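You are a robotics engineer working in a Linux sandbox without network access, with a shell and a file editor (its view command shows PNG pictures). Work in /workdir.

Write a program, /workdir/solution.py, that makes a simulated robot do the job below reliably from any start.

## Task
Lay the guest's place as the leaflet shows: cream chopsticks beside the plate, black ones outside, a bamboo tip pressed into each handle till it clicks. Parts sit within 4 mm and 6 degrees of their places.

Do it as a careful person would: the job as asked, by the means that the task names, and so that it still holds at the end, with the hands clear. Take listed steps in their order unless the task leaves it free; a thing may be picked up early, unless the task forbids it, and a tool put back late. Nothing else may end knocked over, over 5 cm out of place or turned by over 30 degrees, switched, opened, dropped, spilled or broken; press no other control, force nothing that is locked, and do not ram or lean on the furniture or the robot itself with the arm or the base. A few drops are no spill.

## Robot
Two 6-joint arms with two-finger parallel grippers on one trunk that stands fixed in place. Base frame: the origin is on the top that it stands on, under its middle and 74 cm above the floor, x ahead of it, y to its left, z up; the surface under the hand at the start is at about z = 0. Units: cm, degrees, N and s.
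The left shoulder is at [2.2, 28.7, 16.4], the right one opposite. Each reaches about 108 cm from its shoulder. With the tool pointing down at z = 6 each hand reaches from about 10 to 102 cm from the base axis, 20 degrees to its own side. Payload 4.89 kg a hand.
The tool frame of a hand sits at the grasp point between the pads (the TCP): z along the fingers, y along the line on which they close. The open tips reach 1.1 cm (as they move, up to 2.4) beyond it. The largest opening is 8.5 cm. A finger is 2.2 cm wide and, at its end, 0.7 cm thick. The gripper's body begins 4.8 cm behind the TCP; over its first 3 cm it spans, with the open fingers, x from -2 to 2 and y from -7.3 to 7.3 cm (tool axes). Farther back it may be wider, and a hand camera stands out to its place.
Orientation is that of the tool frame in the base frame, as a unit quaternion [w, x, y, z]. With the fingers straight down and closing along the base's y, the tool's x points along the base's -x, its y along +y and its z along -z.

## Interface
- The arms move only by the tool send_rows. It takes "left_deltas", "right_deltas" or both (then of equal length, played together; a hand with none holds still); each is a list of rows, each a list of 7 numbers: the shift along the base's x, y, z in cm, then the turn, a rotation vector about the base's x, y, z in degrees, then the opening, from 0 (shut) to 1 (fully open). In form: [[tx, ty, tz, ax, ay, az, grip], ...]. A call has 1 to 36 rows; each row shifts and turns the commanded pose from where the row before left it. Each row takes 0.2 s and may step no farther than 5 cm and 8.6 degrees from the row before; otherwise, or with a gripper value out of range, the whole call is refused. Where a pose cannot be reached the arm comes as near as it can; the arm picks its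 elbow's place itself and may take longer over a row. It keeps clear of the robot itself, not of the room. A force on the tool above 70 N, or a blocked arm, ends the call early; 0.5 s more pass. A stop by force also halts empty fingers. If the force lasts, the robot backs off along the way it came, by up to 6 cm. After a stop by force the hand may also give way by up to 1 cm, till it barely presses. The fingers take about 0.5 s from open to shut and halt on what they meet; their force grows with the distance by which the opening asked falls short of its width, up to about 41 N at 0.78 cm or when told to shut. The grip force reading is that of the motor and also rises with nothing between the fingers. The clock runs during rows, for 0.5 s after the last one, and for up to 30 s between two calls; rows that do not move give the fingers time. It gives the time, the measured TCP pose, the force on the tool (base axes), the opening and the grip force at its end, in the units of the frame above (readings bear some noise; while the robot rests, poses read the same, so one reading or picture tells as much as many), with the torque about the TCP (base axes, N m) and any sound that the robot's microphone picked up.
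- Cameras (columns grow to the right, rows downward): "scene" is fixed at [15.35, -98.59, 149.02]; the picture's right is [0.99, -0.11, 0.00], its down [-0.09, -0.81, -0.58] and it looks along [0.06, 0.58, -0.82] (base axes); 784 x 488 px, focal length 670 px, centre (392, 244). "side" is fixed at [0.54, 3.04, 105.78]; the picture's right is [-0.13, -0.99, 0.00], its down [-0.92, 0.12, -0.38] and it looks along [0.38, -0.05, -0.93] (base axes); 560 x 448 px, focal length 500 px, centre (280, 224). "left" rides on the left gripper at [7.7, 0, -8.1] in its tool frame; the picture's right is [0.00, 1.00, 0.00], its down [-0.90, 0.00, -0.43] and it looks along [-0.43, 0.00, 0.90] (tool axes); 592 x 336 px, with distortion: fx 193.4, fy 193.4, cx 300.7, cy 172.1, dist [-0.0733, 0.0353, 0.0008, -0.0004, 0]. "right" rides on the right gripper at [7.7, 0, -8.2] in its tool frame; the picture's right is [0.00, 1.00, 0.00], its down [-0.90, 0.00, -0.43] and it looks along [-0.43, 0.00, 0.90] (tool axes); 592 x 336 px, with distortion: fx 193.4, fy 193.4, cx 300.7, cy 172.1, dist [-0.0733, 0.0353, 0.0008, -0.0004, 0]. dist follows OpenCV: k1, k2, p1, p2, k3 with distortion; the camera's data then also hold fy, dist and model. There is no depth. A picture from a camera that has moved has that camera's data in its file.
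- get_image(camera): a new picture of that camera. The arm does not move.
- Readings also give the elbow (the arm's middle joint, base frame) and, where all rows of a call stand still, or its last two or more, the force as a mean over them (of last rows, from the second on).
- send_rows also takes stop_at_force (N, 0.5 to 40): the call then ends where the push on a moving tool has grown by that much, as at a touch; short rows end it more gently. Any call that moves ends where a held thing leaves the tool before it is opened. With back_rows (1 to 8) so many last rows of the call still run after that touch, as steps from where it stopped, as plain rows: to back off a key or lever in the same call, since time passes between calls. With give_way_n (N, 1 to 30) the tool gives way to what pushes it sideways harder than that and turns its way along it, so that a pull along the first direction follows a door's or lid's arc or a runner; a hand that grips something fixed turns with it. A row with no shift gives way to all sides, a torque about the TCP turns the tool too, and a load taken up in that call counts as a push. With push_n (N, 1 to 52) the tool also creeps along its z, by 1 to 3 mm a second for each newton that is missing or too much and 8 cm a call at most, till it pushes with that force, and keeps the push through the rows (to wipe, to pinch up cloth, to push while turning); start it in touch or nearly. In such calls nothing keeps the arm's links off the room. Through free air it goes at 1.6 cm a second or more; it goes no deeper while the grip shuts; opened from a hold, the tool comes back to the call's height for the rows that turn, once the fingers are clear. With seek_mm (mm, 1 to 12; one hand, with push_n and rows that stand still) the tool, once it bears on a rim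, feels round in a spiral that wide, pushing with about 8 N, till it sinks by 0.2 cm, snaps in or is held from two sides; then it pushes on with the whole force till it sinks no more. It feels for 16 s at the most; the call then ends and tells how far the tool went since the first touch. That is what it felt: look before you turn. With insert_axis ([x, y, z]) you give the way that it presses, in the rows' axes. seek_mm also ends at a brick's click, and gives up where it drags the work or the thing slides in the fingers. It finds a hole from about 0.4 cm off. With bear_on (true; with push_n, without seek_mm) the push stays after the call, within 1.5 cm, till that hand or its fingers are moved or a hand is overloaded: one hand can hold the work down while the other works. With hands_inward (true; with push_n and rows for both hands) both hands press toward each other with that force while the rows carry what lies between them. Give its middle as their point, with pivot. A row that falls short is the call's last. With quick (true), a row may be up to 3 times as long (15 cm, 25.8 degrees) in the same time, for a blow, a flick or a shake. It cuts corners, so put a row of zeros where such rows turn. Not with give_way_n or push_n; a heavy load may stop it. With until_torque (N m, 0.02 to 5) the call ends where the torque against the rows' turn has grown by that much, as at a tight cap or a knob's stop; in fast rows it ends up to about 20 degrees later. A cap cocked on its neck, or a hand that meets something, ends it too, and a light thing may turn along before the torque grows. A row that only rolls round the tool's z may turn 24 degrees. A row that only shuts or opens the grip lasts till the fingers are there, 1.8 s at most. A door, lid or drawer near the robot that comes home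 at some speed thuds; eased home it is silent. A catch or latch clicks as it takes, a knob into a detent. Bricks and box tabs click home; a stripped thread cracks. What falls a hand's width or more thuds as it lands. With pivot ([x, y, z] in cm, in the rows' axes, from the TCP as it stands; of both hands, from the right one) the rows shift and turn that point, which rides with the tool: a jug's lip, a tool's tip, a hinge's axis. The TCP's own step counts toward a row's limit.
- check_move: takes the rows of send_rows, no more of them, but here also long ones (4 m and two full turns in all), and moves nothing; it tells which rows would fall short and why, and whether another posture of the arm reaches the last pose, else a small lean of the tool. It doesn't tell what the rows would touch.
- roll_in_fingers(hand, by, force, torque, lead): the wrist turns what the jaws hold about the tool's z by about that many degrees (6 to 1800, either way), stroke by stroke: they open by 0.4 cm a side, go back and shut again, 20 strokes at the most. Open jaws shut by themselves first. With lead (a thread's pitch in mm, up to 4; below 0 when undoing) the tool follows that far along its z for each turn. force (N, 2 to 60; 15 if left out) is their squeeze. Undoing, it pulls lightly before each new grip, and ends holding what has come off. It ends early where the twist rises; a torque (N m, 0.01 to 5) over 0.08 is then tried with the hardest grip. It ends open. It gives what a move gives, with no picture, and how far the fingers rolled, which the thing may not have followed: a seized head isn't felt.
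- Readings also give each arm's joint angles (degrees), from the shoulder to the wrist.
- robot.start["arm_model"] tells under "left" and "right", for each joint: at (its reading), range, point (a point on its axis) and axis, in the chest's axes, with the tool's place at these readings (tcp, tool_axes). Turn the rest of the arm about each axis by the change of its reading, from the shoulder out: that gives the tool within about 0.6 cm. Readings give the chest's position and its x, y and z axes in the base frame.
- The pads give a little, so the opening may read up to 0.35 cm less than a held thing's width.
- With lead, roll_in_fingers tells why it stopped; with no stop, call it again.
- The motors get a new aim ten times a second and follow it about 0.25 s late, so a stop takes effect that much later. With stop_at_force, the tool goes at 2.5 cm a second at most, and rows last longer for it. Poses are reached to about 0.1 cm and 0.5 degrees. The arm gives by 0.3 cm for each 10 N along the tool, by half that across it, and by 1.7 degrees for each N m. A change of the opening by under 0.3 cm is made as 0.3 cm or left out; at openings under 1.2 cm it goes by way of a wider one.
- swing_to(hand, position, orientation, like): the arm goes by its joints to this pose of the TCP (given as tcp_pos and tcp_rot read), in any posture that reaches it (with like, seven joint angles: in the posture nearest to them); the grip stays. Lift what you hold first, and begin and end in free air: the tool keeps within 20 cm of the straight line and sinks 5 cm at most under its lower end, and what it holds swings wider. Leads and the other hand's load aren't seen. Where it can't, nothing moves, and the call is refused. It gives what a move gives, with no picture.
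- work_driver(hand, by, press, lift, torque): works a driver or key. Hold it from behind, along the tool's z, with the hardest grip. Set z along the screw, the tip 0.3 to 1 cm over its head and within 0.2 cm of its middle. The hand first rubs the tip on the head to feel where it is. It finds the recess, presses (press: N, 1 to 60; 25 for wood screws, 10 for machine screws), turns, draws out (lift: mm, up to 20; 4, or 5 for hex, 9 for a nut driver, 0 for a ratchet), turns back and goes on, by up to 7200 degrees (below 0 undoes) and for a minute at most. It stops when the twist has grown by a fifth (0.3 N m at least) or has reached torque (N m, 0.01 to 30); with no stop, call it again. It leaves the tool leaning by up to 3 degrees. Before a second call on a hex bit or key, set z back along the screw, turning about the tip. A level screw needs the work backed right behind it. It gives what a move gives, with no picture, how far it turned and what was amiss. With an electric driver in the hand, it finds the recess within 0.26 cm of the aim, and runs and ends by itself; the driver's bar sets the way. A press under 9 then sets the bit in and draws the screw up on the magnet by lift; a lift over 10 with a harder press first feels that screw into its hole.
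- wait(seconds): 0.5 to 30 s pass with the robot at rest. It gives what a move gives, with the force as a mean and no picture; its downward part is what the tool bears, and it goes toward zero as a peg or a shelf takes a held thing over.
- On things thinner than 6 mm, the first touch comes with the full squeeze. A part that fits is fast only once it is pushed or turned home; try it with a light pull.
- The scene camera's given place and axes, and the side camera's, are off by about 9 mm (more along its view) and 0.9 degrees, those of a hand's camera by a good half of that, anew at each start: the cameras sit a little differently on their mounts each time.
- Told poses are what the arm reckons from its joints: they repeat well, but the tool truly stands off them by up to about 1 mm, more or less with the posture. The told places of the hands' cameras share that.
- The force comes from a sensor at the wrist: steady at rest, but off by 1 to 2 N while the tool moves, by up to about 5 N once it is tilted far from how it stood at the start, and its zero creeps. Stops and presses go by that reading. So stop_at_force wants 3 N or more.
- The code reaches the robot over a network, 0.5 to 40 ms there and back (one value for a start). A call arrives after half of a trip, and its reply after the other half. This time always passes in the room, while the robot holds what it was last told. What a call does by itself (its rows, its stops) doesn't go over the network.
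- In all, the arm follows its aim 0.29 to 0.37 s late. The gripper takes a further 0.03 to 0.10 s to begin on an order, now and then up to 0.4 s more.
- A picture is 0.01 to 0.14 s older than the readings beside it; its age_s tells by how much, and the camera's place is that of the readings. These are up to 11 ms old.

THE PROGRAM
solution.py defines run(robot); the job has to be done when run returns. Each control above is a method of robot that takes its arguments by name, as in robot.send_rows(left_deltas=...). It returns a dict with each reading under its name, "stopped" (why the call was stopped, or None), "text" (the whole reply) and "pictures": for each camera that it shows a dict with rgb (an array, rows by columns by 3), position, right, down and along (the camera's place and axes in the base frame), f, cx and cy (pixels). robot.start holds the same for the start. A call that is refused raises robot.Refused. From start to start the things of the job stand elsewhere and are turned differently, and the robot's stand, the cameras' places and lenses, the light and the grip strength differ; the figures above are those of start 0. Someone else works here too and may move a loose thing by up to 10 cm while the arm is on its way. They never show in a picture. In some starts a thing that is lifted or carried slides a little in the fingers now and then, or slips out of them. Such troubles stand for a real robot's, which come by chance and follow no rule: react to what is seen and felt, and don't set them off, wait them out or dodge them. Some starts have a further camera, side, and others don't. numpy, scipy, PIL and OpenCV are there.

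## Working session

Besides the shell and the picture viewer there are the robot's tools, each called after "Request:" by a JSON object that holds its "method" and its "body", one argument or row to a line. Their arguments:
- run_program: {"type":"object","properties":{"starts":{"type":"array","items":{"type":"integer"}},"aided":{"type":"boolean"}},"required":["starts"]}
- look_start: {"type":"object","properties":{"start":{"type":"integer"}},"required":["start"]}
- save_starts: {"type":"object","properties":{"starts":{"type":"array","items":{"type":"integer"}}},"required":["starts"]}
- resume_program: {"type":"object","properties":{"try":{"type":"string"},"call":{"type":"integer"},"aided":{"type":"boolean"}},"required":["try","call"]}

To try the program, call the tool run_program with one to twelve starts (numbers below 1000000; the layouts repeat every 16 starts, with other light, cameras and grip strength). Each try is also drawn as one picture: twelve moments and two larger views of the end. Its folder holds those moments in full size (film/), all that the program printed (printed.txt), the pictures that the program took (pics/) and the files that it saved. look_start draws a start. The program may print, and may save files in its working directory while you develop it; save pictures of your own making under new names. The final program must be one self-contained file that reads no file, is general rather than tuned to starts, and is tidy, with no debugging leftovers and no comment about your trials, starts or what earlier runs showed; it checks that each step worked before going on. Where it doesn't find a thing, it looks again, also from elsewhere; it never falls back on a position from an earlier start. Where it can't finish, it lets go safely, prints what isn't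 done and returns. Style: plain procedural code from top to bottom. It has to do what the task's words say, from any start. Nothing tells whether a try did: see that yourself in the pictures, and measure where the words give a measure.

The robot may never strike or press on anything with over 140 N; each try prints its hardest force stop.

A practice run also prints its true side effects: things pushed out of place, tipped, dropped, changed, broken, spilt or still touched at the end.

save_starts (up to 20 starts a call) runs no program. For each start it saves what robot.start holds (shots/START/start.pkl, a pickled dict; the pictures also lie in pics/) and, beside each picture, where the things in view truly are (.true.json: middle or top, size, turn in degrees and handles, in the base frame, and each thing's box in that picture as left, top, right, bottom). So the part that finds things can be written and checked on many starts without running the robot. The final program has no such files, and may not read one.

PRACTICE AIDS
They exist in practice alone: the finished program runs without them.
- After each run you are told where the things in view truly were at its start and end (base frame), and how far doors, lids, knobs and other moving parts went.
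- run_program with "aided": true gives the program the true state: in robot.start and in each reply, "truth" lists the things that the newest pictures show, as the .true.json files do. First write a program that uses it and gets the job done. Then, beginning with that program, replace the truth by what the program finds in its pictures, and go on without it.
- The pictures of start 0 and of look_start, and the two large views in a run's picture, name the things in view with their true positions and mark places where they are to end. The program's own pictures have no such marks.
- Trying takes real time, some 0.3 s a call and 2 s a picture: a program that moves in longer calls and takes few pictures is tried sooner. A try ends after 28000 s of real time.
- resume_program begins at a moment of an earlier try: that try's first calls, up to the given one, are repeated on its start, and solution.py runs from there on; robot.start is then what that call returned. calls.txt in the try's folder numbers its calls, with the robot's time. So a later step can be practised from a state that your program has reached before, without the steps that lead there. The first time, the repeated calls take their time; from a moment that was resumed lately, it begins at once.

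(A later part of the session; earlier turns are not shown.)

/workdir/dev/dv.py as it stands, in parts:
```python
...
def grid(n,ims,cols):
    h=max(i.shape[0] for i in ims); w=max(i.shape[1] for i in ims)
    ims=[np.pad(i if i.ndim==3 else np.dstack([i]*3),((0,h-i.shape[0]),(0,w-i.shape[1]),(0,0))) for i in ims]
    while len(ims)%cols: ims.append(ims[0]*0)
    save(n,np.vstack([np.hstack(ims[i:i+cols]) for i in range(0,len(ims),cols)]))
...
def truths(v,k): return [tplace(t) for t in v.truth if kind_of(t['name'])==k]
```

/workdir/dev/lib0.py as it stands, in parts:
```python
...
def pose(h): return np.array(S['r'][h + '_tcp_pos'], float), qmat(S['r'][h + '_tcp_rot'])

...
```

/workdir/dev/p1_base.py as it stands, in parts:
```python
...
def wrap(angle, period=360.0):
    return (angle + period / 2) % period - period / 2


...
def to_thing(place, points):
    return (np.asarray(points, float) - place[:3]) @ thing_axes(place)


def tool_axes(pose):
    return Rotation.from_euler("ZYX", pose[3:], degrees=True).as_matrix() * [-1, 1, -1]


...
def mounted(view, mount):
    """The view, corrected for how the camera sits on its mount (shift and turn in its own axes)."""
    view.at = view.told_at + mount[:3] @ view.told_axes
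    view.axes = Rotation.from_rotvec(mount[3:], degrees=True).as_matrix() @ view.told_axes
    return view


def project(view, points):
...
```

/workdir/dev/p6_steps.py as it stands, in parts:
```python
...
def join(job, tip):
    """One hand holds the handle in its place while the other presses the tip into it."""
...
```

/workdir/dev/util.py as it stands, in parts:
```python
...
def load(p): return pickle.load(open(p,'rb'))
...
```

Request:
{"method": "run_program", "body": {
  "starts": [1,7,14,12],
  "aided": true
}}

```text
start 1: the program ran to its end; ended at 993 s after 774 calls; force stops 0; side effects: none; picture: runs/017_start1/film.png
truly, at the start (base frame, cm): lacquer place board middle [30.3, -0.5, 0.7], turned -13.0 degrees; chopstick rest middle [28.5, 39.3, 1.4], turned -97.0 degrees; bone plate middle [45.0, 34.1, 1.7], turned -97.0 degrees; handleless cup middle [31.9, 27.8, 3.1], turned -97.0 degrees; cream chopstick handle middle [30.0, -24.7, 2.2], turned -88.0 degrees; cream chopstick handle middle [30.1, -29.7, 2.2], turned -88.0 degrees; black chopstick handle middle [30.3, -34.7, 2.2], turned -88.0 degrees; black chopstick handle middle [30.4, -39.7, 2.2], turned -88.0 degrees; bamboo tip middle [45.1, -24.4, 2.0], turned -88.0 degrees; bamboo tip middle [45.2, -29.4, 2.0], turned -88.0 degrees; bamboo tip middle [45.4, -34.3, 2.0], turned -89.0 degrees; bamboo tip middle [45.5, -39.4, 2.0], turned -88.0 degrees; place setting leaflet middle [64.0, -3.4, 13.3], turned -89.0 degrees; chopstick tray middle [36.2, -32.1, 1.1], turned -88.0 degrees; china tray middle [39.0, 34.9, 0.7], turned -97.0 degrees
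truly, at the end (base frame, cm): lacquer place board middle [30.7, -0.5, 0.7], turned -13.0 degrees; chopstick rest middle [39.6, 3.1, 2.1], turned -14.0 degrees; bone plate middle [45.0, 34.1, 1.7], turned -97.0 degrees; handleless cup middle [31.9, 27.8, 3.1], turned -97.0 degrees; cream chopstick handle middle [34.9, -3.8, 3.0], turned -6.0 degrees; cream chopstick handle middle [35.9, -3.5, 2.2], turned -14.0 degrees; black chopstick handle middle [39.5, -5.1, 2.1], turned -14.0 degrees; black chopstick handle middle [41.9, -5.5, 2.0], turned -15.0 degrees; bamboo tip middle [36.1, 7.3, 3.9], turned 3.0 degrees; bamboo tip middle [38.6, 7.2, 3.2], turned -12.0 degrees; bamboo tip middle [45.3, -34.4, 2.0], turned -88.0 degrees; bamboo tip middle [45.5, -39.5, 2.0], turned -89.0 degrees; china tray middle [39.0, 34.9, 0.7], turned -97.0 degrees; chopstick tray middle [36.2, -32.2, 1.1], turned -88.0 degrees
1] 0.52
  [v108 left see survey call 701]
  [v109 left see survey call 704]
  [v110 left see survey call 707]
   board left [ 30.29  -0.48   1.   -11.79   0.  ] [-0.11  0.02  0.    1.21  0.  ] [-0.48  0.27  0.02 -0.02 -0.58  1.09] 154
  [v111 right see survey call 713]
  [v112 right see survey call 716]
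   board right [ 30.4   -0.64   1.   -12.74   0.  ] [ 0.   -0.14  0.    0.26  0.  ] [-0.35  0.36  0.65  0.24  0.35  0.1 ] 140
   stock chopstick rest 0.11
   stock cream handle 1 0.02
   stock cream handle 2 0.22
   stock black handle 3 0.29
   stock black handle 4 0.09
   stock tip 1 0.33
   stock tip 2 0.14
== join tip 1 [35.9  7.2  2.7 85.   4. ] t 920.7
   plan ('left', array([ 0.94,  0.  ,  1.61,  0.  , 20.  ,  0.  ]), array([-2.77,  0.  ,  1.91,  0.  , -8.  ,  0.  ]))
  [v113 left take join call 724]
   locate tip  truth-exp [0. 0. 0. 0. 0.] fit-truth [-0.04 -0.18 -1.03] 0.57
   unreach ['look_from_aside'] {'right': array([ 22.,   0.,   8.,  77., -12.,   0.])} right hand would fall short: row 1, 2, 3 (row 1: the arm would meet the robot's body; short by 12.2 cm and 15.0 degrees; another p
   unreach ['look_from_aside'] {'right': array([ 21.,  -5.,   8.,  77., -12.,   0.])} right hand would fall short: row 1, 2, 3 (row 1: the arm would meet the robot's body; short by 10.7 cm and 14.0 degrees; another p
  [v114 right look_from_aside join call 738]
  [v115 right take join call 742]
   MOVED cream [33.5 -3.6  2.  77.   4. ] [35.9 -3.5  2.2 76.   5. ]
Setback: no cream where one was expected.
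  >> 953.0 left feel let_go : stopped in row 17 (left hand): touch [ 0.4  0.1 -0.1] 0.52
  [v116 left see survey call 755]
  [v117 left see survey call 758]
  [v118 left see survey call 761]
   board left [ 30.61  -0.48   1.   -11.99   0.  ] [-0.09  0.02  0.    1.01  0.  ] [-0.48  0.27  0.02 -0.02 -0.58  1.09] 152
  [v119 right see survey call 767]
  [v120 right see survey call 770]
   board right [ 30.71  -0.63   1.   -12.92   0.  ] [ 0.01 -0.13  0.    0.08  0.  ] [-0.35  0.36  0.65  0.24  0.35  0.1 ] 141
   stock chopstick rest 0.4
   stock cream handle 2 0.83
   stock black handle 3 0.57
   stock black handle 4 0.71
   stock tip 1 0.6
   stock tip 2 0.43
== lay chopstick rest [ 39.6   3.1   2.1 -14.    0. ] t 987.6
Setback: no hand can take the chopstick rest.
Not done: chopstick rest, cream handle 1, cream handle 2, black handle 3, black handle 4, tip 1, tip 2, tip 3, tip 4, cup, plate.
calls {'send_rows': 455, 'check_move': 198, 'get_image': 121} real 1295 cpu 9

start 7: the program ran to its end; ended at 770 s after 596 calls; force stops 0; side effects: none; picture: runs/017_start7/film.png
truly, at the start (base frame, cm): lacquer place board middle [31.0, 9.2, 0.7], turned 169.0 degrees; chopstick rest middle [26.2, 46.3, 1.4], turned -94.0 degrees; bone plate middle [42.9, 41.9, 1.7], turned -94.0 degrees; handleless cup middle [30.2, 35.0, 3.1], turned -94.0 degrees; cream chopstick handle middle [30.1, -16.1, 2.2], turned -87.0 degrees; cream chopstick handle middle [30.4, -21.1, 2.2], turned -87.0 degrees; black chopstick handle middle [30.6, -26.1, 2.2], turned -87.0 degrees; black chopstick handle middle [30.9, -31.1, 2.2], turned -87.0 degrees; bamboo tip middle [45.2, -15.4, 2.0], turned -87.0 degrees; bamboo tip middle [45.5, -20.4, 2.0], turned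 -87.0 degrees; bamboo tip middle [45.7, -25.3, 2.0], turned -87.0 degrees; bamboo tip middle [46.0, -30.4, 2.0], turned -87.0 degrees; place setting leaflet middle [65.6, 11.0, 13.3], turned -94.0 degrees; chopstick tray middle [36.4, -23.3, 1.1], turned -87.0 degrees; china tray middle [36.9, 42.3, 0.7], turned -94.0 degrees
truly, at the end (base frame, cm): lacquer place board middle [31.1, 9.2, 0.7], turned 169.0 degrees; chopstick rest middle [22.1, 5.4, 1.9], turned -11.0 degrees; bone plate middle [42.9, 41.9, 1.7], turned -94.0 degrees; handleless cup middle [30.2, 35.0, 3.1], turned -94.0 degrees; cream chopstick handle middle [28.1, 12.1, 2.0], turned 168.0 degrees; cream chopstick handle middle [25.4, 12.5, 2.0], turned 169.0 degrees; black chopstick handle middle [22.0, 13.4, 2.0], turned 167.0 degrees; black chopstick handle middle [19.1, 13.9, 2.0], turned 169.0 degrees; bamboo tip middle [25.8, 1.2, 2.8], turned 169.0 degrees; bamboo tip middle [23.2, 1.5, 2.8], turned 170.0 degrees; bamboo tip middle [19.4, 2.6, 2.7], turned 165.0 degrees; bamboo tip middle [45.9, -30.6, 2.0], turned -88.0 degrees; china tray middle [36.9, 42.3, 0.7], turned -94.0 degrees; red napkin middle [56.5, -78.9, 2.3], its own corners [[52.6, -76.2, 0.1], [56.3, -88.6, 0.1], [60.8, -77.3, 3.9], [59.8, -67.1, 0.4]], 18% lying open
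3  0.51  0.1 ] fit-truth [-0.16  0.28 -0.23] 0.86
  >> 677.7 right feel set_down lay : stopped in row 10 (right hand): touch [0.2 0.1 1.6] 0.91
   down cream handle 2 [ 0.01  0.03  0.07 -0.04 -0.64 -0.26]
  [v087 right inspect inspect lay call 523]
   locate cream  truth-exp [ 0.12 -0.21 -0.02 -0.32 -0.74] fit-truth [-0.09  0.26 -0.45] 0.94
   laid cream handle 2 0.11
== lay black handle 3 [ 21.6  13.6   2.  260.    4. ] t 682.4
   plan ('right', array([0.26, 0.  , 1.86, 0.  , 8.  , 0.  ]), 0)
  [v088 right take lay call 528]
   locate black  truth-exp [-0.1  -0.02  0.01 -1.    0.  ] fit-truth [ 0.12  0.17 -0.2 ] 0.56
  [v089 right set_down lay call 536]
   locate black held truth-exp [-0.11 -0.07  0.02 -0.39  0.  ] fit-truth [ 0.09  0.08 -1.19] 0.71
  >> 698.2 right feel set_down lay : stopped in row 9 (right hand): touch [-0.3  0.2  2.2] 0.89
   down black handle 3 [-0.04  0.01  0.15 -0.33 -0.15 -0.01]
  [v090 right inspect inspect lay call 543]
   locate black  truth-exp [-0.04 -0.17 -0.19  0.97 -0.25] fit-truth [-0.16  0.18 -0.31] 0.76
   laid black handle 3 0.2
== lay black handle 4 [ 18.9  14.5   2.  262.    4. ] t 702.9
   plan ('right', array([0.26, 0.  , 1.86, 0.  , 8.  , 0.  ]), 0)
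  [v091 right take lay call 548]
   locate black  truth-exp [0. 0. 0. 0. 0.] fit-truth [-0.15  0.17  0.14] 0.68
  [v092 right set_down lay call 556]
   locate black held truth-exp [ 0.1  -0.12 -0.01 -0.41 -0.16] fit-truth [ 0.1   0.1  -1.21] 0.66
  >> 718.6 right feel set_down lay : stopped in row 9 (right hand): touch [-0.7  0.5  2.2] 0.89
   down black handle 4 [-0.05 -0.01  0.13 -0.1  -0.15 -0.03]
  [v093 right inspect inspect lay call 563]
   locate black  truth-exp [-0.07 -0.1  -0.16  1.74 -0.25] fit-truth [-0.13  0.05 -1.54] 0.73
   laid black handle 4 0.17
== join tip 1 [ 25.8   1.5   2.7 259.    4. ] t 723.2
   plan ('right', array([ 0.94,  0.  ,  1.61,  0.  , 20.  ,  0.  ]), array([-2.77,  0.  ,  1.91,  0.  , -8.  ,  0.  ]))
  [v094 right take join call 569]
   locate tip  truth-exp [ 0.32 -0.04  0.08  0.    0.  ] fit-truth [ 0.09  0.18 -2.06] 0.8
  [v095 left look_from_aside join call 581]
  [v096 left take join call 585]
   MOVED cream [ 28.16  12.13   2.18 258.22   4.07] [ 25.4  12.5   2.  259.    4. ]
Setback: no cream where one was expected.
  >> 756.3 right feel let_go : stopped in row 25 (right hand): touch [-1.1  0.5  1.7] 0.53
Not done: tip 1, tip 2, tip 3, tip 4, cup, plate.
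calls {'send_rows': 338, 'check_move': 161, 'get_image': 97} real 953 cpu 7

start 14: the program ran to its end; ended at 536 s after 351 calls; force stops 0; side effects: none; picture: runs/017_start14/film.png
truly, at the start (base frame, cm): lacquer place board middle [30.5, -1.2, 0.7], turned 86.0 degrees; chopstick rest middle [25.5, 36.4, 1.4], turned -88.0 degrees; bone plate middle [42.6, 33.9, 1.7], turned -88.0 degrees; handleless cup middle [30.7, 25.6, 3.1], turned -88.0 degrees; cream chopstick handle middle [32.1, -26.0, 2.2], turned -90.0 degrees; cream chopstick handle middle [32.1, -31.0, 2.2], turned -90.0 degrees; black chopstick handle middle [32.1, -36.0, 2.2], turned -90.0 degrees; black chopstick handle middle [32.1, -41.0, 2.2], turned -90.0 degrees; bamboo tip middle [47.3, -26.0, 2.0], turned -90.0 degrees; bamboo tip middle [47.3, -31.0, 2.0], turned -90.0 degrees; bamboo tip middle [47.3, -36.0, 2.0], turned -90.0 degrees; bamboo tip middle [47.3, -41.0, 2.0], turned -90.0 degrees; place setting leaflet middle [66.0, -0.9, 13.3], turned -90.0 degrees; chopstick tray middle [38.1, -33.5, 1.1], turned -90.0 degrees; china tray middle [36.6, 33.7, 0.7], turned -88.0 degrees
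truly, at the end (base frame, cm): lacquer place board middle [30.5, -1.2, 0.7], turned 86.0 degrees; chopstick rest middle [32.1, 36.4, 1.4], turned -108.0 degrees; bone plate middle [42.6, 33.9, 1.7], turned -88.0 degrees; handleless cup middle [30.7, 25.6, 3.1], turned -88.0 degrees; cream chopstick handle middle [32.1, -26.0, 2.2], turned -90.0 degrees; cream chopstick handle middle [32.1, -31.0, 2.2], turned -90.0 degrees; black chopstick handle middle [32.1, -36.0, 2.2], turned -90.0 degrees; black chopstick handle middle [32.1, -41.0, 2.2], turned -90.0 degrees; bamboo tip middle [47.3, -26.0, 2.0], turned -90.0 degrees; bamboo tip middle [47.3, -31.0, 2.0], turned -90.0 degrees; bamboo tip middle [47.3, -36.0, 2.0], turned -90.0 degrees; bamboo tip middle [47.3, -41.0, 2.0], turned -90.0 degrees; china tray middle [36.6, 33.7, 0.7], turned -88.0 degrees; chopstick tray middle [38.1, -33.5, 1.1], turned -90.0 degrees
  ] [ 0.09 -0.09  0.14 -0.23  0.19 -0.09] 250
  [v041 right see survey call 236]
  [v042 right see survey call 239]
   board right [30.52 -0.88  1.   85.33  0.  ] [ 0.02  0.32  0.   -0.67  0.  ] [  1.8    0.12  -0.01   0.08   5.27 -11.55] 15
== lay chopstick rest [ 31.6  36.6   1.4 -99.    0. ] t 355.0
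   plan ('right', array([ 1.08,  0.  ,  2.32,  0.  , 25.  ,  0.  ]), 180)
  [v043 right take lay call 246]
   locate rest  truth-exp [0. 0. 0. 0. 0.] fit-truth [ 0.22  0.14 -5.34] 0.41
  [v044 right set_down lay call 254]
Setback: the board has moved.
  >> 388.1 right feel let_go : stopped in row 24 (right hand): touch [1.7 0.6 0.3] 2.19
  [v045 left see survey call 267]
  [v046 left see survey call 270]
  [v047 left see survey call 273]
   board left [30.5  -1.2   1.   85.41  0.  ] [ 0.    0.    0.   -0.59  0.  ] [ 0.09 -0.09  0.14 -0.23  0.19 -0.09] 247
  [v048 right see survey call 279]
  [v049 right see survey call 282]
   board right [30.51 -0.86  1.   85.2   0.  ] [ 0.01  0.34  0.   -0.8   0.  ] [  1.8    0.12  -0.01   0.08   5.27 -11.55] 12
== lay chopstick rest [  31.8   36.6    1.4 -104.     0. ] t 421.6
   plan ('right', array([ 1.08,  0.  ,  2.32,  0.  , 25.  ,  0.  ]), 180)
  [v050 right take lay call 289]
   locate rest  truth-exp [0. 0. 0. 0. 0.] fit-truth [ 0.24  0.16 -3.95] 0.41
  [v051 right set_down lay call 297]
Setback: the board has moved.
  >> 454.5 right feel let_go : stopped in row 24 (right hand): touch [0.5 1.9 0.6] 2.16
  [v052 left see survey call 310]
  [v053 left see survey call 313]
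  [v054 left see survey call 316]
   board left [30.5  -1.21  1.   85.42  0.  ] [-0.   -0.01  0.   -0.58  0.  ] [ 0.09 -0.09  0.14 -0.23  0.19 -0.09] 244
  [v055 right see survey call 322]
  [v056 right see survey call 325]
   board right [30.53 -0.87  1.   85.4   0.  ] [ 0.03  0.33  0.   -0.6   0.  ] [  1.8    0.12  -0.01   0.08   5.27 -11.55] 15
== lay chopstick rest [  32.1   36.5    1.4 -108.     0. ] t 488.0
   plan ('right', array([ 1.08,  0.  ,  2.32,  0.  , 25.  ,  0.  ]), 180)
  [v057 right take lay call 332]
   locate rest  truth-exp [0. 0. 0. 0. 0.] fit-truth [ 0.24  0.02 -1.38] 0.31
  [v058 right set_down lay call 340]
Setback: the board has moved.
  >> 521.5 right feel let_go : stopped in row 27 (right hand): touch [0.7 1.4 0.1] 2.19
Not done: chopstick rest, cream handle 1, cream handle 2, black handle 3, black handle 4, tip 1, tip 2, tip 3, tip 4, cup, plate.
calls {'send_rows': 192, 'check_move': 100, 'get_image': 59} real 575 cpu 5

start 12: the program ran to its end; ended at 272 s after 300 calls; force stops 0; side effects: none; picture: runs/017_start12/film.png
truly, at the start (base frame, cm): lacquer place board middle [32.2, 3.3, 0.7], turned -90.0 degrees; chopstick rest middle [19.8, 43.7, 1.4], turned -91.0 degrees; bone plate middle [36.8, 40.2, 1.7], turned -91.0 degrees; handleless cup middle [24.4, 32.6, 3.1], turned -91.0 degrees; cream chopstick handle middle [24.5, -22.0, 2.2], turned -88.0 degrees; cream chopstick handle middle [24.7, -27.0, 2.2], turned -88.0 degrees; black chopstick handle middle [24.9, -32.0, 2.2], turned -88.0 degrees; black chopstick handle middle [25.0, -37.0, 2.2], turned -88.0 degrees; bamboo tip middle [39.6, -21.6, 2.0], turned -88.0 degrees; bamboo tip middle [39.8, -26.6, 2.0], turned -88.0 degrees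; bamboo tip middle [39.9, -31.5, 2.0], turned -88.0 degrees; bamboo tip middle [40.1, -36.6, 2.0], turned -88.0 degrees; place setting leaflet middle [59.0, -2.0, 13.3], turned -87.0 degrees
truly, at the end (base frame, cm): lacquer place board middle [32.2, 3.3, 0.7], turned -90.0 degrees; chopstick rest middle [19.8, 43.7, 1.4], turned -91.0 degrees; bone plate middle [36.8, 40.2, 1.7], turned -91.0 degrees; handleless cup middle [24.4, 32.6, 3.1], turned -91.0 degrees; cream chopstick handle middle [24.5, -22.0, 2.2], turned -88.0 degrees; cream chopstick handle middle [24.7, -27.0, 2.2], turned -88.0 degrees; black chopstick handle middle [24.9, -32.0, 2.2], turned -88.0 degrees; black chopstick handle middle [25.0, -37.0, 2.2], turned -88.0 degrees; bamboo tip middle [39.6, -21.6, 2.0], turned -88.0 degrees; bamboo tip middle [39.8, -26.6, 2.0], turned -88.0 degrees; bamboo tip middle [39.9, -31.5, 2.0], turned -88.0 degrees; bamboo tip middle [40.1, -36.6, 2.0], turned -88.0 degrees; china tray middle [30.8, 40.3, 0.7], turned -91.0 degrees; red napkin middle [51.5, -83.9, 2.3], its own corners [[47.6, -81.2, 0.1], [51.3, -93.6, 0.1], [55.8, -82.3, 3.9], [54.8, -72.1, 0.4]], 18% lying open; chopstick tray middle [30.7, -29.4, 1.1], turned -88.0 degrees
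  1.   -88.98   0.  ] [-0.2   0.02  0.    1.02  0.  ] [-0.42 -0.25 -0.13  0.04 -0.19  1.11] 241
== lay chopstick rest [ 19.8  43.7   1.4 -91.    0. ] t 260.2
   unreach ['plan_carry'] {'right': array([ 38.,  -6.,   4., -89.,  25.,   0.])} right hand would fall short: row 1, 2, 3 (row 1: the arm would meet the other arm; short by 1.9 cm and 0.0 degrees; another postur
   unreach ['plan_carry'] {'right': array([ 38.,  -9.,   4., -89.,  25.,   0.])} right hand would fall short: row 2, 3 (row 2: the arm would meet the other arm; short by 12.2 cm and 0.0 degrees; another posture 
   unreach ['plan_carry'] {'right': array([38., -4.,  4., 91., 25.,  0.])} right hand would fall short: row 1, 2, 3, 4 (row 1: the arm would meet the other arm; short by 1.9 cm and 0.0 degrees; another pos
   unreach ['plan_carry'] {'right': array([ 38.,  -3.,   4., -89.,  25.,   0.])} right hand would fall short: row 1, 2, 3 (row 1: the arm would meet the other arm; short by 3.0 cm and 1.0 degrees; another postur
   unreach ['plan_carry'] {'right': array([38., -0.,  4., 91., 25.,  0.])} right hand would fall short: row 2, 3 (row 2: the arm would meet the other arm; short by 12.2 cm and 0.0 degrees; another posture 
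   unreach ['plan_carry'] {'right': array([38., -7.,  4., 91., 25.,  0.])} right hand would fall short: row 1, 2, 3, 4 (row 1: the arm would meet the other arm; short by 3.0 cm and 1.0 degrees; another pos
   unreach ['plan_carry'] {'right': array([ 38.,  -3.,   4., -89.,  33.,   0.])} right hand would fall short: row 1, 2, 3 (row 1: the arm would meet the other arm; short by 2.9 cm and 1.0 degrees; another postur
   unreach ['plan_carry'] {'right': array([ 38.,  -5.,   4., -89.,   8.,  -0.])} right hand would fall short: row 1, 2, 3 (row 1: the arm would meet the other arm; short by 2.6 cm and 0.0 degrees; another postur
   unreach ['plan_carry'] {'right': array([38., -6.,  4., 91., 33.,  0.])} right hand would fall short: row 1, 2, 3, 4 (row 1: the arm would meet the other arm; short by 2.9 cm and 1.0 degrees; another pos
   unreach ['plan_carry'] {'right': array([38., -4.,  4., 91.,  8.,  0.])} right hand would fall short: row 1, 2, 3, 4 (row 1: the arm would meet the other arm; short by 2.6 cm and 0.0 degrees; another pos
Setback: no hand can take the chopstick rest.
Not done: chopstick rest, cream handle 1, cream handle 2, black handle 3, black handle 4, tip 1, tip 2, tip 3, tip 4, cup, plate.
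calls {'send_rows': 106, 'check_move': 150, 'get_image': 44} real 328 cpu 3
```

```bash
cd /workdir; ls runs | tail -5; for s in 1 7 14 12; do echo "#### $s"; grep -E "board (left|right)|Setback|MOVED|push|==|laid" runs/017_start$s/printed.txt | cut -c1-150 | head -$([ $s = 12 ] && echo 4 || ([ $s = 14 ] && echo 10 || echo 34)); done
```

```text
016_start0
017_start1
017_start12
017_start14
017_start7
#### 1
   board left [ 30.28  -0.47   1.   -11.72   0.  ] [-0.02  0.03  0.    1.28  0.  ] [-0.48  0.27  0.02 -0.02 -0.58  1.09] 707
   board right [ 30.37  -0.63   1.   -12.68   0.  ] [ 0.07 -0.13  0.    0.32  0.  ] [-0.35  0.36  0.65  0.24  0.35  0.1 ] 671
== lay chopstick rest [ 28.5  39.3   1.4 -97.    0. ] t 44.5
Setback: the chopstick rest does not settle in its place.
   board left [ 30.26  -0.46   1.   -11.75   0.  ] [-0.04  0.04  0.    1.25  0.  ] [-0.48  0.27  0.02 -0.02 -0.58  1.09] 205
   board right [ 30.35  -0.64   1.   -12.7    0.  ] [ 0.05 -0.14  0.    0.3   0.  ] [-0.35  0.36  0.65  0.24  0.35  0.1 ] 189
== lay chopstick rest [ 28.6  39.3   1.4 -97.    0. ] t 130.6
   laid chopstick rest 0.09
== lay cream handle 1 [ 30.  -24.7   2.2   2.    0. ] t 161.5
   laid cream handle 1 0.1
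== lay cream handle 2 [ 30.1 -29.7   2.2   2.    0. ] t 188.7
   laid cream handle 2 0.06
== lay black handle 3 [ 30.3 -34.7   2.2   2.    0. ] t 213.5
   laid black handle 3 0.12
== lay black handle 4 [ 30.4 -39.7   2.2   2.    0. ] t 237.9
   laid black handle 4 0.1
== join tip 1 [ 45.1 -24.4   2.    2.    0. ] t 263.4
   push 2.12 [0.3 1.5 0.5]
   laid cream handle 1 0.55
== lay cream handle 1 [32.95 -3.8   1.99 75.51  3.75] t 321.5
   laid cream handle 1 0.13
== join tip 2 [ 45.2 -29.4   2.    2.    0. ] t 348.1
   push 2.11 [-0.2  0.8 -0.1]
   laid cream handle 2 0.86
== lay cream handle 2 [36.2  -4.79  2.02 80.59  3.66] t 405.8
   laid cream handle 2 0.09
== join tip 3 [ 45.4 -34.3   2.    1.    0. ] t 432.2
   push 0.85 [ 1.1  0.3 -0.1]
   push 0.94 [0.5 1.5 0. ]
   push 0.95 [ 1.1  1.8 -0.2]
   push 0.87 [1.5 1.5 0.2]
Setback: the tip 3 does not click home.
   board left [ 30.29  -0.48   1.   -11.81   0.  ] [-0.11  0.02  0.    1.19  0.  ] [-0.48  0.27  0.02 -0.02 -0.58  1.09] 151
   board right [ 30.36  -0.63   1.   -12.73   0.  ] [-0.04 -0.13  0.    0.27  0.  ] [-0.35  0.36  0.65  0.24  0.35  0.1 ] 142
#### 7
   board left [ 31.     9.16   1.   169.15   0.  ] [ 0.   -0.04  0.    0.15  0.  ] [ 0.34 -0.25  0.97  0.09  0.09  0.47] 671
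   board right [ 31.21   9.17   1.   168.23   0.  ] [ 0.21 -0.03  0.   -0.77  0.  ] [-0.25 -0.59  0.2   0.18  0.56  0.27] 680
== lay chopstick rest [ 26.2  46.3   1.4 -94.    0. ] t 47.0
   laid chopstick rest 0.07
== lay cream handle 1 [ 30.1 -16.1   2.2   3.    0. ] t 78.7
   laid cream handle 1 0.12
== lay cream handle 2 [ 30.4 -21.1   2.2   3.    0. ] t 106.8
   laid cream handle 2 0.17
== lay black handle 3 [ 30.6 -26.1   2.2   3.    0. ] t 133.9
   laid black handle 3 0.21
== lay black handle 4 [ 30.9 -31.1   2.2   3.    0. ] t 160.9
   laid black handle 4 0.19
== join tip 1 [ 45.2 -15.4   2.    3.    0. ] t 188.7
Setback: the hands cannot bring the tip 1 to its handle.
   board left [ 30.98   9.13   1.   169.11   0.  ] [-0.02 -0.07  0.    0.11  0.  ] [ 0.34 -0.25  0.97  0.09  0.09  0.47] 166
   board right [ 31.2    9.17   1.   168.17   0.  ] [ 0.2  -0.03  0.   -0.83  0.  ] [-0.25 -0.59  0.2   0.18  0.56  0.27] 160
== lay black handle 3 [ 22.1  13.4   2.  255.    4. ] t 219.8
   laid black handle 3 0.13
== join tip 1 [ 45.2 -15.4   2.    3.    0. ] t 242.4
   push 2.22 [ -2.4 -10.3   2.9]
   laid cream handle 1 0.35
== join tip 2 [ 45.5 -20.4   2.    3.    0. ] t 296.7
   push 2.16 [ 0.  -1.6  0.6]
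   laid cream handle 2 0.39
== join tip 3 [ 45.7 -25.3   2.    3.    0. ] t 349.7
   push 2.33 [ -6.7 -10.6   1.5]
   laid black handle 3 0.34
== join tip 4 [ 46.  -30.4   2.    3.    0. ] t 403.3
Setback: the hands cannot bring the tip 4 to its handle.
   board left [ 31.08   9.18   1.   169.17   0.  ] [-0.02 -0.02  0.    0.17  0.  ] [ 0.34 -0.25  0.97  0.09  0.09  0.47] 168
   board right [ 31.28   9.2    1.   168.26   0.  ] [ 0.18 -0.    0.   -0.74  0.  ] [-0.25 -0.59  0.2   0.18  0.56  0.27] 160
== lay cream handle 2 [ 25.5  13.    2.  259.    4. ] t 434.6
Setback: the right hand was held up on its way.
   board left [ 31.08   9.18   1.   169.16   0.  ] [-0.02 -0.02  0.    0.16  0.  ] [ 0.34 -0.25  0.97  0.09  0.09  0.47] 163
#### 14
   board left [30.49 -1.2   1.   85.43  0.  ] [-0.01 -0.    0.   -0.57  0.  ] [ 0.09 -0.09  0.14 -0.23  0.19 -0.09] 634
   board right [30.6  -1.34  1.   72.97  0.  ] [  0.1   -0.14   0.   -13.03   0.  ] [  1.8    0.12  -0.01   0.08   5.27 -11.55] 631
== lay chopstick rest [ 25.5  36.4   1.4 -88.    0. ] t 45.5
Setback: the board has moved.
   board left [30.52 -1.19  1.   85.41  0.  ] [ 0.02  0.01  0.   -0.59  0.  ] [ 0.09 -0.09  0.14 -0.23  0.19 -0.09] 251
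   board right [30.42 -0.91  1.   85.5   0.  ] [-0.08  0.29  0.   -0.5   0.  ] [  1.8    0.12  -0.01   0.08   5.27 -11.55] 15
== lay chopstick rest [ 25.7  36.5   1.4 -92.    0. ] t 113.2
Setback: the board has moved.
   board left [30.48 -1.22  1.   85.41  0.  ] [-0.02 -0.02  0.   -0.59  0.  ] [ 0.09 -0.09  0.14 -0.23  0.19 -0.09] 248
   board right [30.63 -0.9   1.   85.76  0.  ] [ 0.13  0.3   0.   -0.24  0.  ] [  1.8    0.12  -0.01   0.08   5.27 -11.55] 14
#### 12
   board left [ 32.2    3.43   1.   -90.41   0.  ] [ 0.    0.13  0.   -0.41  0.  ] [-0.35  0.13 -0.29 -0.06 -0.14  0.43] 660
   board right [ 31.97   3.33   1.   -88.99   0.  ] [-0.23  0.03  0.    1.01  0.  ] [-0.42 -0.25 -0.13  0.04 -0.19  1.11] 647
== lay chopstick rest [ 19.8  43.7   1.4 -91.    0. ] t 46.9
Setback: no hand can take the chopstick rest.
```

```bash
cd /workdir; f=runs/017_start1/printed.txt; sed -n '/== lay chopstick rest/,/Setback/p' $f | head -24 | cut -c1-170; echo; awk '/== join tip 1/{c++} c==1' $f | awk '/== join tip 3/{d++} d<2' | grep -v "^  \[v.*survey" | head -75 | cut -c1-200
```

```text
== lay chopstick rest [ 28.5  39.3   1.4 -97.    0. ] t 44.5
   plan ('right', array([ 1.08,  0.  ,  2.32,  0.  , 25.  ,  0.  ]), 0)
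  [v009 right take lay call 44]
   locate rest  truth-exp [0. 0. 0. 0. 0.] fit-truth [0.12 0.06 0.21] 0.88
  [v010 right set_down lay call 52]
   locate rest held truth-exp [-0.09 -0.02  0.   -0.28 -0.14] fit-truth [-0.02 -0.11 -1.22] 0.67
  >> 70.2 right feel set_down lay : stopped in row 6 (right hand): touch [-1.4 -0.3  1.7] 2.2
   down chopstick rest [-0.04 -0.01  0.38 -0.12 -0.05  0.04]
  [v011 right set_down lay call 56]
   locate rest held truth-exp [-0.09  0.16 -0.02  0.8  -0.17] fit-truth [ 0.05 -0.08 -0.24] 0.69
  >> 73.8 right feel set_down lay : stopped in row 7 (right hand): touch [-1.8  0.1  1. ] 2.2
   down chopstick rest [ 0.03 -0.02  0.41  0.45  0.17 -0.17]
  [v012 right set_down lay call 60]
   locate rest held truth-exp [-0.01  0.05  0.02  0.8   0.06] fit-truth [ 0.05 -0.1  -0.68] 0.71
  >> 77.4 right feel set_down lay : stopped in row 6 (right hand): touch [-1.4 -0.1  1.3] 2.2
   down chopstick rest [ 0.   -0.04  0.39 -0.35  0.08  0.01]
  [v013 right set_down lay call 64]
   locate rest held truth-exp [-0.04  0.13 -0.    0.54  0.05] fit-truth [ 0.03 -0.11 -0.76] 0.73
  >> 81.2 right feel set_down lay : stopped in row 7 (right hand): touch [-1.4 -0.3  1.2] 2.2
   down chopstick rest [-0.   -0.01  0.39  0.04  0.05  0.  ]
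  [v014 right set_down lay call 68]
   locate rest held truth-exp [-0.03  0.08  0.02  0.76  0.05] fit-truth [ 0.03 -0.08 -0.7 ] 0.69
  >> 84.7 right feel set_down lay : stopped in row 6 (right hand): touch [-1.4  0.   1.5] 2.2
   down chopstick rest [0.07 0.02 0.38 0.14 0.06 0.12]

== join tip 1 [ 45.1 -24.4   2.    2.    0. ] t 263.4
   plan ('left', array([ 0.94,  0.  ,  1.61,  0.  , 20.  ,  0.  ]), array([-2.77,  0.  ,  1.91,  0.  , -8.  ,  0.  ]))
  [v035 left take join call 210]
   locate tip  truth-exp [-0.  -0.1  0.   0.   0. ] fit-truth [-0.08  0.09  0.38] 0.95
   unreach ['look_from_aside'] {'right': array([ 22.,   0.,   8.,  77., -12.,  -0.])} right hand would fall short: row 1, 2, 3 (row 1: the arm would meet the robot's body; short by 12.0 cm and 14.0 de
   unreach ['look_from_aside'] {'right': array([ 21.,  -5.,   8.,  77., -12.,  -0.])} right hand would fall short: row 1, 2, 3 (row 1: the arm would meet the robot's body; short by 10.7 cm and 14.0 de
  [v036 right look_from_aside join call 224]
  [v037 right take join call 228]
   locate cream  truth-exp [ 0.16  0.5  -0.04 -1.26  0.11] fit-truth [-0.16 -0.08 -0.48] 0.83
  [v038 left join call 232]
   locate tip held truth-exp [ 0.03 -0.14  0.28  2.66 -1.71] fit-truth [ 0.22  0.17 -0.85] 0.69
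   locate cream  truth-exp [ 0.16  0.08 -0.03 -0.52  0.11] fit-truth [-0.03 -0.16  1.51] 0.67
  >> 308.5 left feel press_home join : heard: snap | stopped in row 26 (left hand): touch [0.3 1.5 0.5] 0.52
   push 2.12 [0.3 1.5 0.5]
  [v039 left inspect inspect join call 244]
   locate cream  truth-exp [ 0.01  0.14  0.   -1.25  0.25] fit-truth [-0.13  0.12  0.51] 0.76
   laid cream handle 1 0.55
== lay cream handle 1 [32.95 -3.8   1.99 75.51  3.75] t 321.5
   plan ('right', array([0.26, 0.  , 1.86, 0.  , 8.  , 0.  ]), 0)
  [v040 right take lay join call 251]
   locate cream  truth-exp [ 0.13 -0.12  0.   -0.51  0.25] fit-truth [-0.02 -0.04 -0.05] 0.9
  [v041 right set_down lay join call 259]
   locate cream held truth-exp [ 0.05  0.07  0.03  0.03 -0.48] fit-truth [-0.21  0.    0.35] 0.95
  >> 343.5 right feel set_down lay join : stopped in row 10 (right hand): touch [ 0.1 -0.8  0.7] 0.87
   down cream handle 1 [-0.02  0.02  0.05 -0.03  0.1  -0.1 ]
  [v042 right inspect inspect lay call 266]
   locate cream  truth-exp [ 0.    0.04 -0.09 -0.05  0.  ] fit-truth [-0.08 -0.09 -0.03] 0.85
   laid cream handle 1 0.13
== join tip 2 [ 45.2 -29.4   2.    2.    0. ] t 348.1
   plan ('left', array([ 0.94,  0.  ,  1.61,  0.  , 20.  ,  0.  ]), array([-2.77,  0.  ,  1.91,  0.  , -8.  ,  0.  ]))
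  [v043 left take join call 274]
   locate tip  truth-exp [-0.  -0.1  0.  -1.   0. ] fit-truth [-0.02  0.01  1.34] 0.75
  [v044 right look_from_aside join call 286]
  [v045 right take join call 290]
   locate cream  truth-exp [-0.12 -0.29 -0.06  3.01  0.  ] fit-truth [-0.18 -0.03  0.07] 0.81
  [v046 left join call 294]
   locate tip held truth-exp [ 0.05  0.09  0.02  1.88 -0.66] fit-truth [-0.03  0.09 -0.35] 0.69
   locate cream  truth-exp [ 0.18  0.03 -0.07 -0.07  0.  ] fit-truth [-0.01 -0.2   1.54] 0.82
  >> 392.8 left feel press_home join : heard: snap | stopped in row 27 (left hand): touch [-0.2  0.8 -0.1] 0.52
   push 2.11 [-0.2  0.8 -0.1]
  [v047 left inspect inspect join call 306]
   locate cream  truth-exp [-0.07  0.17 -0.02 -1.3   0.34] fit-truth [-0.1   0.09  0.59] 0.73
   laid cream handle 2 0.86
== lay cream handle 2 [36.2  -4.79  2.02 80.59  3.66] t 405.8
   plan ('right', array([ -3.29,   0.  ,   1.97, 180.  ,  22.  ,   0.  ]), 0)
  [v048 right take lay join call 313]
   locate cream  truth-exp [ 0.1  -0.09 -0.03 -0.59  0.34] fit-truth [-0.12 -0.04 -0.06] 0.92
  [v049 right set_down lay join call 321]
   locate cream held truth-exp [ 0.15 -0.03  0.04 -0.35 -0.19] fit-truth [-0.22 -0.07  0.45] 0.73
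  >> 427.6 right feel set_down lay join : stopped in row 11 (right hand): touch [-1.3 -0.6  3.2] 0.93
   down cream handle 2 [ 0.   -0.04  0.01  0.01 -0.07 -0.05]
  [v050 right inspect inspect lay call 328]
   locate cream  truth-exp [-0.    0.06 -0.04 -0.46 -0.03] fit-truth [-0.1  -0.03 -0.02] 0.94
   laid cream handle 2 0.09
== join tip 3 [ 45.4 -34.3   2.    1.    0. ] t 432.2
   plan ('left', array([  0.94,   0.5 ,   1.53,  -6.42,  18.98, -19.07]), array([-2.77,  0.  ,  1.91,  0.  , -8.  ,  0.  ]))
  [v051 left take join call 336]
   locate tip  truth-exp [-0.  -0.1  0.   1.   0. ] fit-truth [-0.1  -0.02  0.5 ] 0.93
  [v052 right look_from_aside join call 348]
  [v053 right take join call 352]
   locate black  truth-exp [-0.26  0.32 -0.19 -2.23 -0.19] fit-truth [-0.12 -0.07 -0.37] 0.61
  [v054 left join call 356]
   locate tip held truth-exp [ 0.11  0.05  0.02 -1.34 -0.84] fit-truth [-0.05 -0.02  0.96] 0.88
   locate black  truth-exp [ 0.13 -0.03 -0.21  0.37 -0.19] fit-truth [0.1  0.03 0.51] 0.59
  >> 475.5 left feel press_home join : stopped in row 16 (left hand): touch [ 1.1  0.3 -0.1] 0.55
   push 0.85 [ 1.1  0.3 -0.1]
  [v055 right look_from_aside join call 366]
  [v056 right take join call 370]
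   locate black  truth-exp [-0.14 -0.05 -0.2  -0.61 -0.17] fit-truth [-0.19 -0.06 -0.42] 0.66
  [v057 left join call 374]
   locate tip held truth-exp [ 0.01 -0.06  0.03 -0.65 -1.29] fit-truth [-0.04  0.05  0.77] 0.74
   locate black  truth-exp [ 0.15  0.16 -0.21  0.42 -0.17] fit-truth [ 0.17 -0.1   1.06] 0.57
  >> 497.4 left feel press_home join : stopped in row 15 (left hand): touch [0.5 1.5 0. ] 0.55
   push 0.94 [0.5 1.5 0. ]
  [v058 right look_from_aside join call 384]
```

```bash
cd /workdir/dev; cat >> dv.py <<'E'
def V2(name,i):
    d=pickle.load(open(glob.glob(f'/workdir/runs/{name}')[0]+f'/v{i:03d}.pkl','rb')); v=SimpleNamespace(**d); v.rgb=v.rgb.astype(np.float32); v.mounts=d['mount']; v.mount=d['mount'][v.hand]; v.tag=f'{name}/{i}'.replace('_start','s')
    return mounted(v,v.mount)
def views_of(name):
    return [V2(name,i) for i in range(len(glob.glob(f'/workdir/runs/{name}/v*.pkl')))]
E
python3 - <<'E'
from dv import *
for name,rng in (('017_start1',range(22,48)),('017_start7',range(11,26))):
  for i in rng:
    v=V2(name,i); b=truths(v,'board')
    if not b: continue
    b=b[0]; out=[]
    for k in ('cream','black'):
        for p in truths(v,k):
            r=to_thing(b,p[:3])
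            if abs(r[0]-8)<8 and abs(r[1])<6: out.append('%s %.2f %.2f %.1f %.0f'%(k[0],*r,wrap(p[3]-b[3]-90,180)))
    print(i,v.hand[0],v.by[0][:8],'|',' | '.join(out))
E
```

```text
22 r inspect | 
23 r take | 
24 r set_down | c 3.79 -2.20 2.0 0
25 r inspect | c 3.79 -2.20 1.0 0
26 r take | c 3.79 -2.20 1.0 0
27 r set_down | c 3.79 -2.20 1.0 0 | c 6.39 -2.32 2.0 0
28 r inspect | c 3.48 -2.17 1.0 -2 | c 6.36 -2.23 1.0 0
29 r take | c 3.48 -2.17 1.0 -2 | c 6.36 -2.23 1.0 0
30 r set_down | c 3.48 -2.17 1.0 -2 | c 6.36 -2.23 1.0 0 | b 10.25 -2.15 2.0 0
31 r inspect | c 3.38 -2.20 1.0 -1 | c 6.27 -2.25 1.0 0 | b 10.25 -2.15 1.1 2
32 r take | c 3.38 -2.20 1.0 -1 | c 6.27 -2.25 1.0 0 | b 10.25 -2.15 1.1 2
33 r set_down | c 3.38 -2.20 1.0 -1 | c 6.27 -2.25 1.0 0 | b 10.25 -2.15 1.1 2 | b 12.82 -2.17 2.1 0
34 r inspect | c 3.38 -2.20 1.0 -1 | c 6.27 -2.25 1.0 0 | b 9.83 -2.14 1.0 -1 | b 12.82 -2.17 1.1 2
35 l take | c 3.38 -2.20 1.0 -1 | c 6.27 -2.25 1.0 0 | b 9.83 -2.14 1.0 -1 | b 12.82 -2.17 1.1 2
36 r look_fro | c 3.38 -2.20 1.0 -1 | c 6.27 -2.25 1.0 0 | b 9.83 -2.14 1.0 -1 | b 12.82 -2.17 1.1 2
37 r take | c 3.38 -2.20 1.0 -1 | c 6.27 -2.25 1.0 0 | b 9.83 -2.14 1.0 -1 | b 12.82 -2.17 1.0 2
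38 l join | c 3.38 -2.20 1.0 -2 | c 6.27 -2.25 1.0 0 | b 9.83 -2.14 1.0 -1 | b 12.82 -2.17 1.0 2
39 l inspect | c 3.45 -2.49 1.0 -2 | c 6.31 -2.44 1.0 0 | b 9.88 -2.34 1.0 -2 | b 12.86 -2.37 1.0 1
40 r take | c 3.45 -2.49 1.0 -2 | c 6.31 -2.44 1.0 0 | b 9.88 -2.34 1.0 -2 | b 12.86 -2.37 1.0 1
41 r set_down | c 3.58 -2.15 2.1 1 | c 6.31 -2.44 1.0 0 | b 9.88 -2.34 1.0 -2 | b 12.86 -2.37 1.0 1
42 r inspect | c 3.72 -2.32 1.0 0 | c 6.72 -2.45 1.0 3 | b 9.88 -2.34 1.0 -2 | b 12.86 -2.37 1.0 1
43 l take | c 3.72 -2.32 1.0 0 | c 6.72 -2.45 1.0 3 | b 9.88 -2.34 1.0 -2 | b 12.86 -2.37 1.0 1
44 r look_fro | c 3.72 -2.32 1.0 0 | c 6.72 -2.45 1.0 3 | b 9.88 -2.34 1.0 -2 | b 12.86 -2.37 1.0 1
45 r take | c 3.72 -2.32 1.0 0 | c 6.72 -2.45 1.0 3 | b 9.88 -2.34 1.0 -2 | b 12.86 -2.37 1.0 1
46 l join | c 3.72 -2.32 1.0 0 | c 6.72 -2.45 1.0 3 | b 9.88 -2.34 1.0 -2 | b 12.86 -2.37 1.0 1
47 l inspect | c 3.84 -2.40 1.0 1 | c 6.79 -2.74 1.0 3 | b 9.90 -2.44 1.0 -2 | b 12.88 -2.46 1.0 1
11 r inspect | 
12 r take | 
13 r set_down | c 3.58 -2.16 2.0 -1
14 r inspect | c 3.81 -2.32 1.1 1
15 r take | c 3.81 -2.32 1.1 1
16 r set_down | c 3.81 -2.32 1.1 1 | c 6.24 -2.25 2.0 -1
17 r inspect | c 3.52 -2.37 1.0 -2 | c 6.34 -2.23 1.0 -1
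18 r take | c 3.52 -2.37 1.0 -2 | c 6.34 -2.23 1.0 -1
19 r set_down | c 3.52 -2.37 1.0 -2 | c 6.34 -2.23 1.0 -1 | b 10.01 -2.23 2.0 -1
20 r inspect | c 3.42 -2.39 1.0 -2 | c 6.22 -2.15 1.0 0 | b 10.15 -2.41 1.1 1
21 r take | c 3.42 -2.39 1.0 -2 | c 6.22 -2.15 1.0 0 | b 10.15 -2.41 1.1 1
22 r set_down | c 3.42 -2.39 1.0 -2 | c 6.22 -2.15 1.0 0 | b 10.15 -2.41 1.1 1 | b 12.64 -2.13 2.0 -1
23 r inspect | c 3.42 -2.39 1.0 -2 | c 6.22 -2.15 1.0 0 | b 9.54 -2.42 1.0 -4 | b 12.60 -2.44 1.0 0
24 l see | c 3.42 -2.39 1.0 -2 | c 6.22 -2.15 1.0 0 | b 9.54 -2.42 1.0 -4 | b 12.60 -2.44 1.0 0
25 l see | c 3.42 -2.39 1.0 -2 | c 6.22 -2.15 1.0 0 | b 9.54 -2.42 1.0 -4 | b 12.60 -2.44 1.0 0
```

```bash
cd /workdir/dev; python3 - <<'E'
from dv import *
ims=[]
for name,i in (('017_start7',19),('017_start7',18),('017_start7',0)):
    v=V2(name,i); res=50
    y,z=np.meshgrid(np.arange(-6.5*res,6.5*res)/res,np.arange(-4*res,3*res)/res)
    P=v.pose[:3]+np.stack([0*y+1.1,y,z],-1)@tool_axes(v.pose).T
    im=cv2.remap(v.rgb,project(v,P).astype(np.float32),None,cv2.INTER_CUBIC)
    im=(np.clip(im/255,0,1)**0.5*255).astype(np.uint8)
    for k in range(-6,7): cv2.line(im,(int((k+6.5)*res),330),(int((k+6.5)*res),350),(0,255,255),1)
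    for k in range(-4,3): cv2.line(im,(0,(k+4)*res),(15,(k+4)*res),(0,255,255),1); cv2.putText(im,str(k),(16,(k+4)*res+4),0,.4,(0,255,255))
    ims.append(im); print(v.jaws)
grid('a',ims,2)
E
```

```text
0.89
2.21
8.52
```

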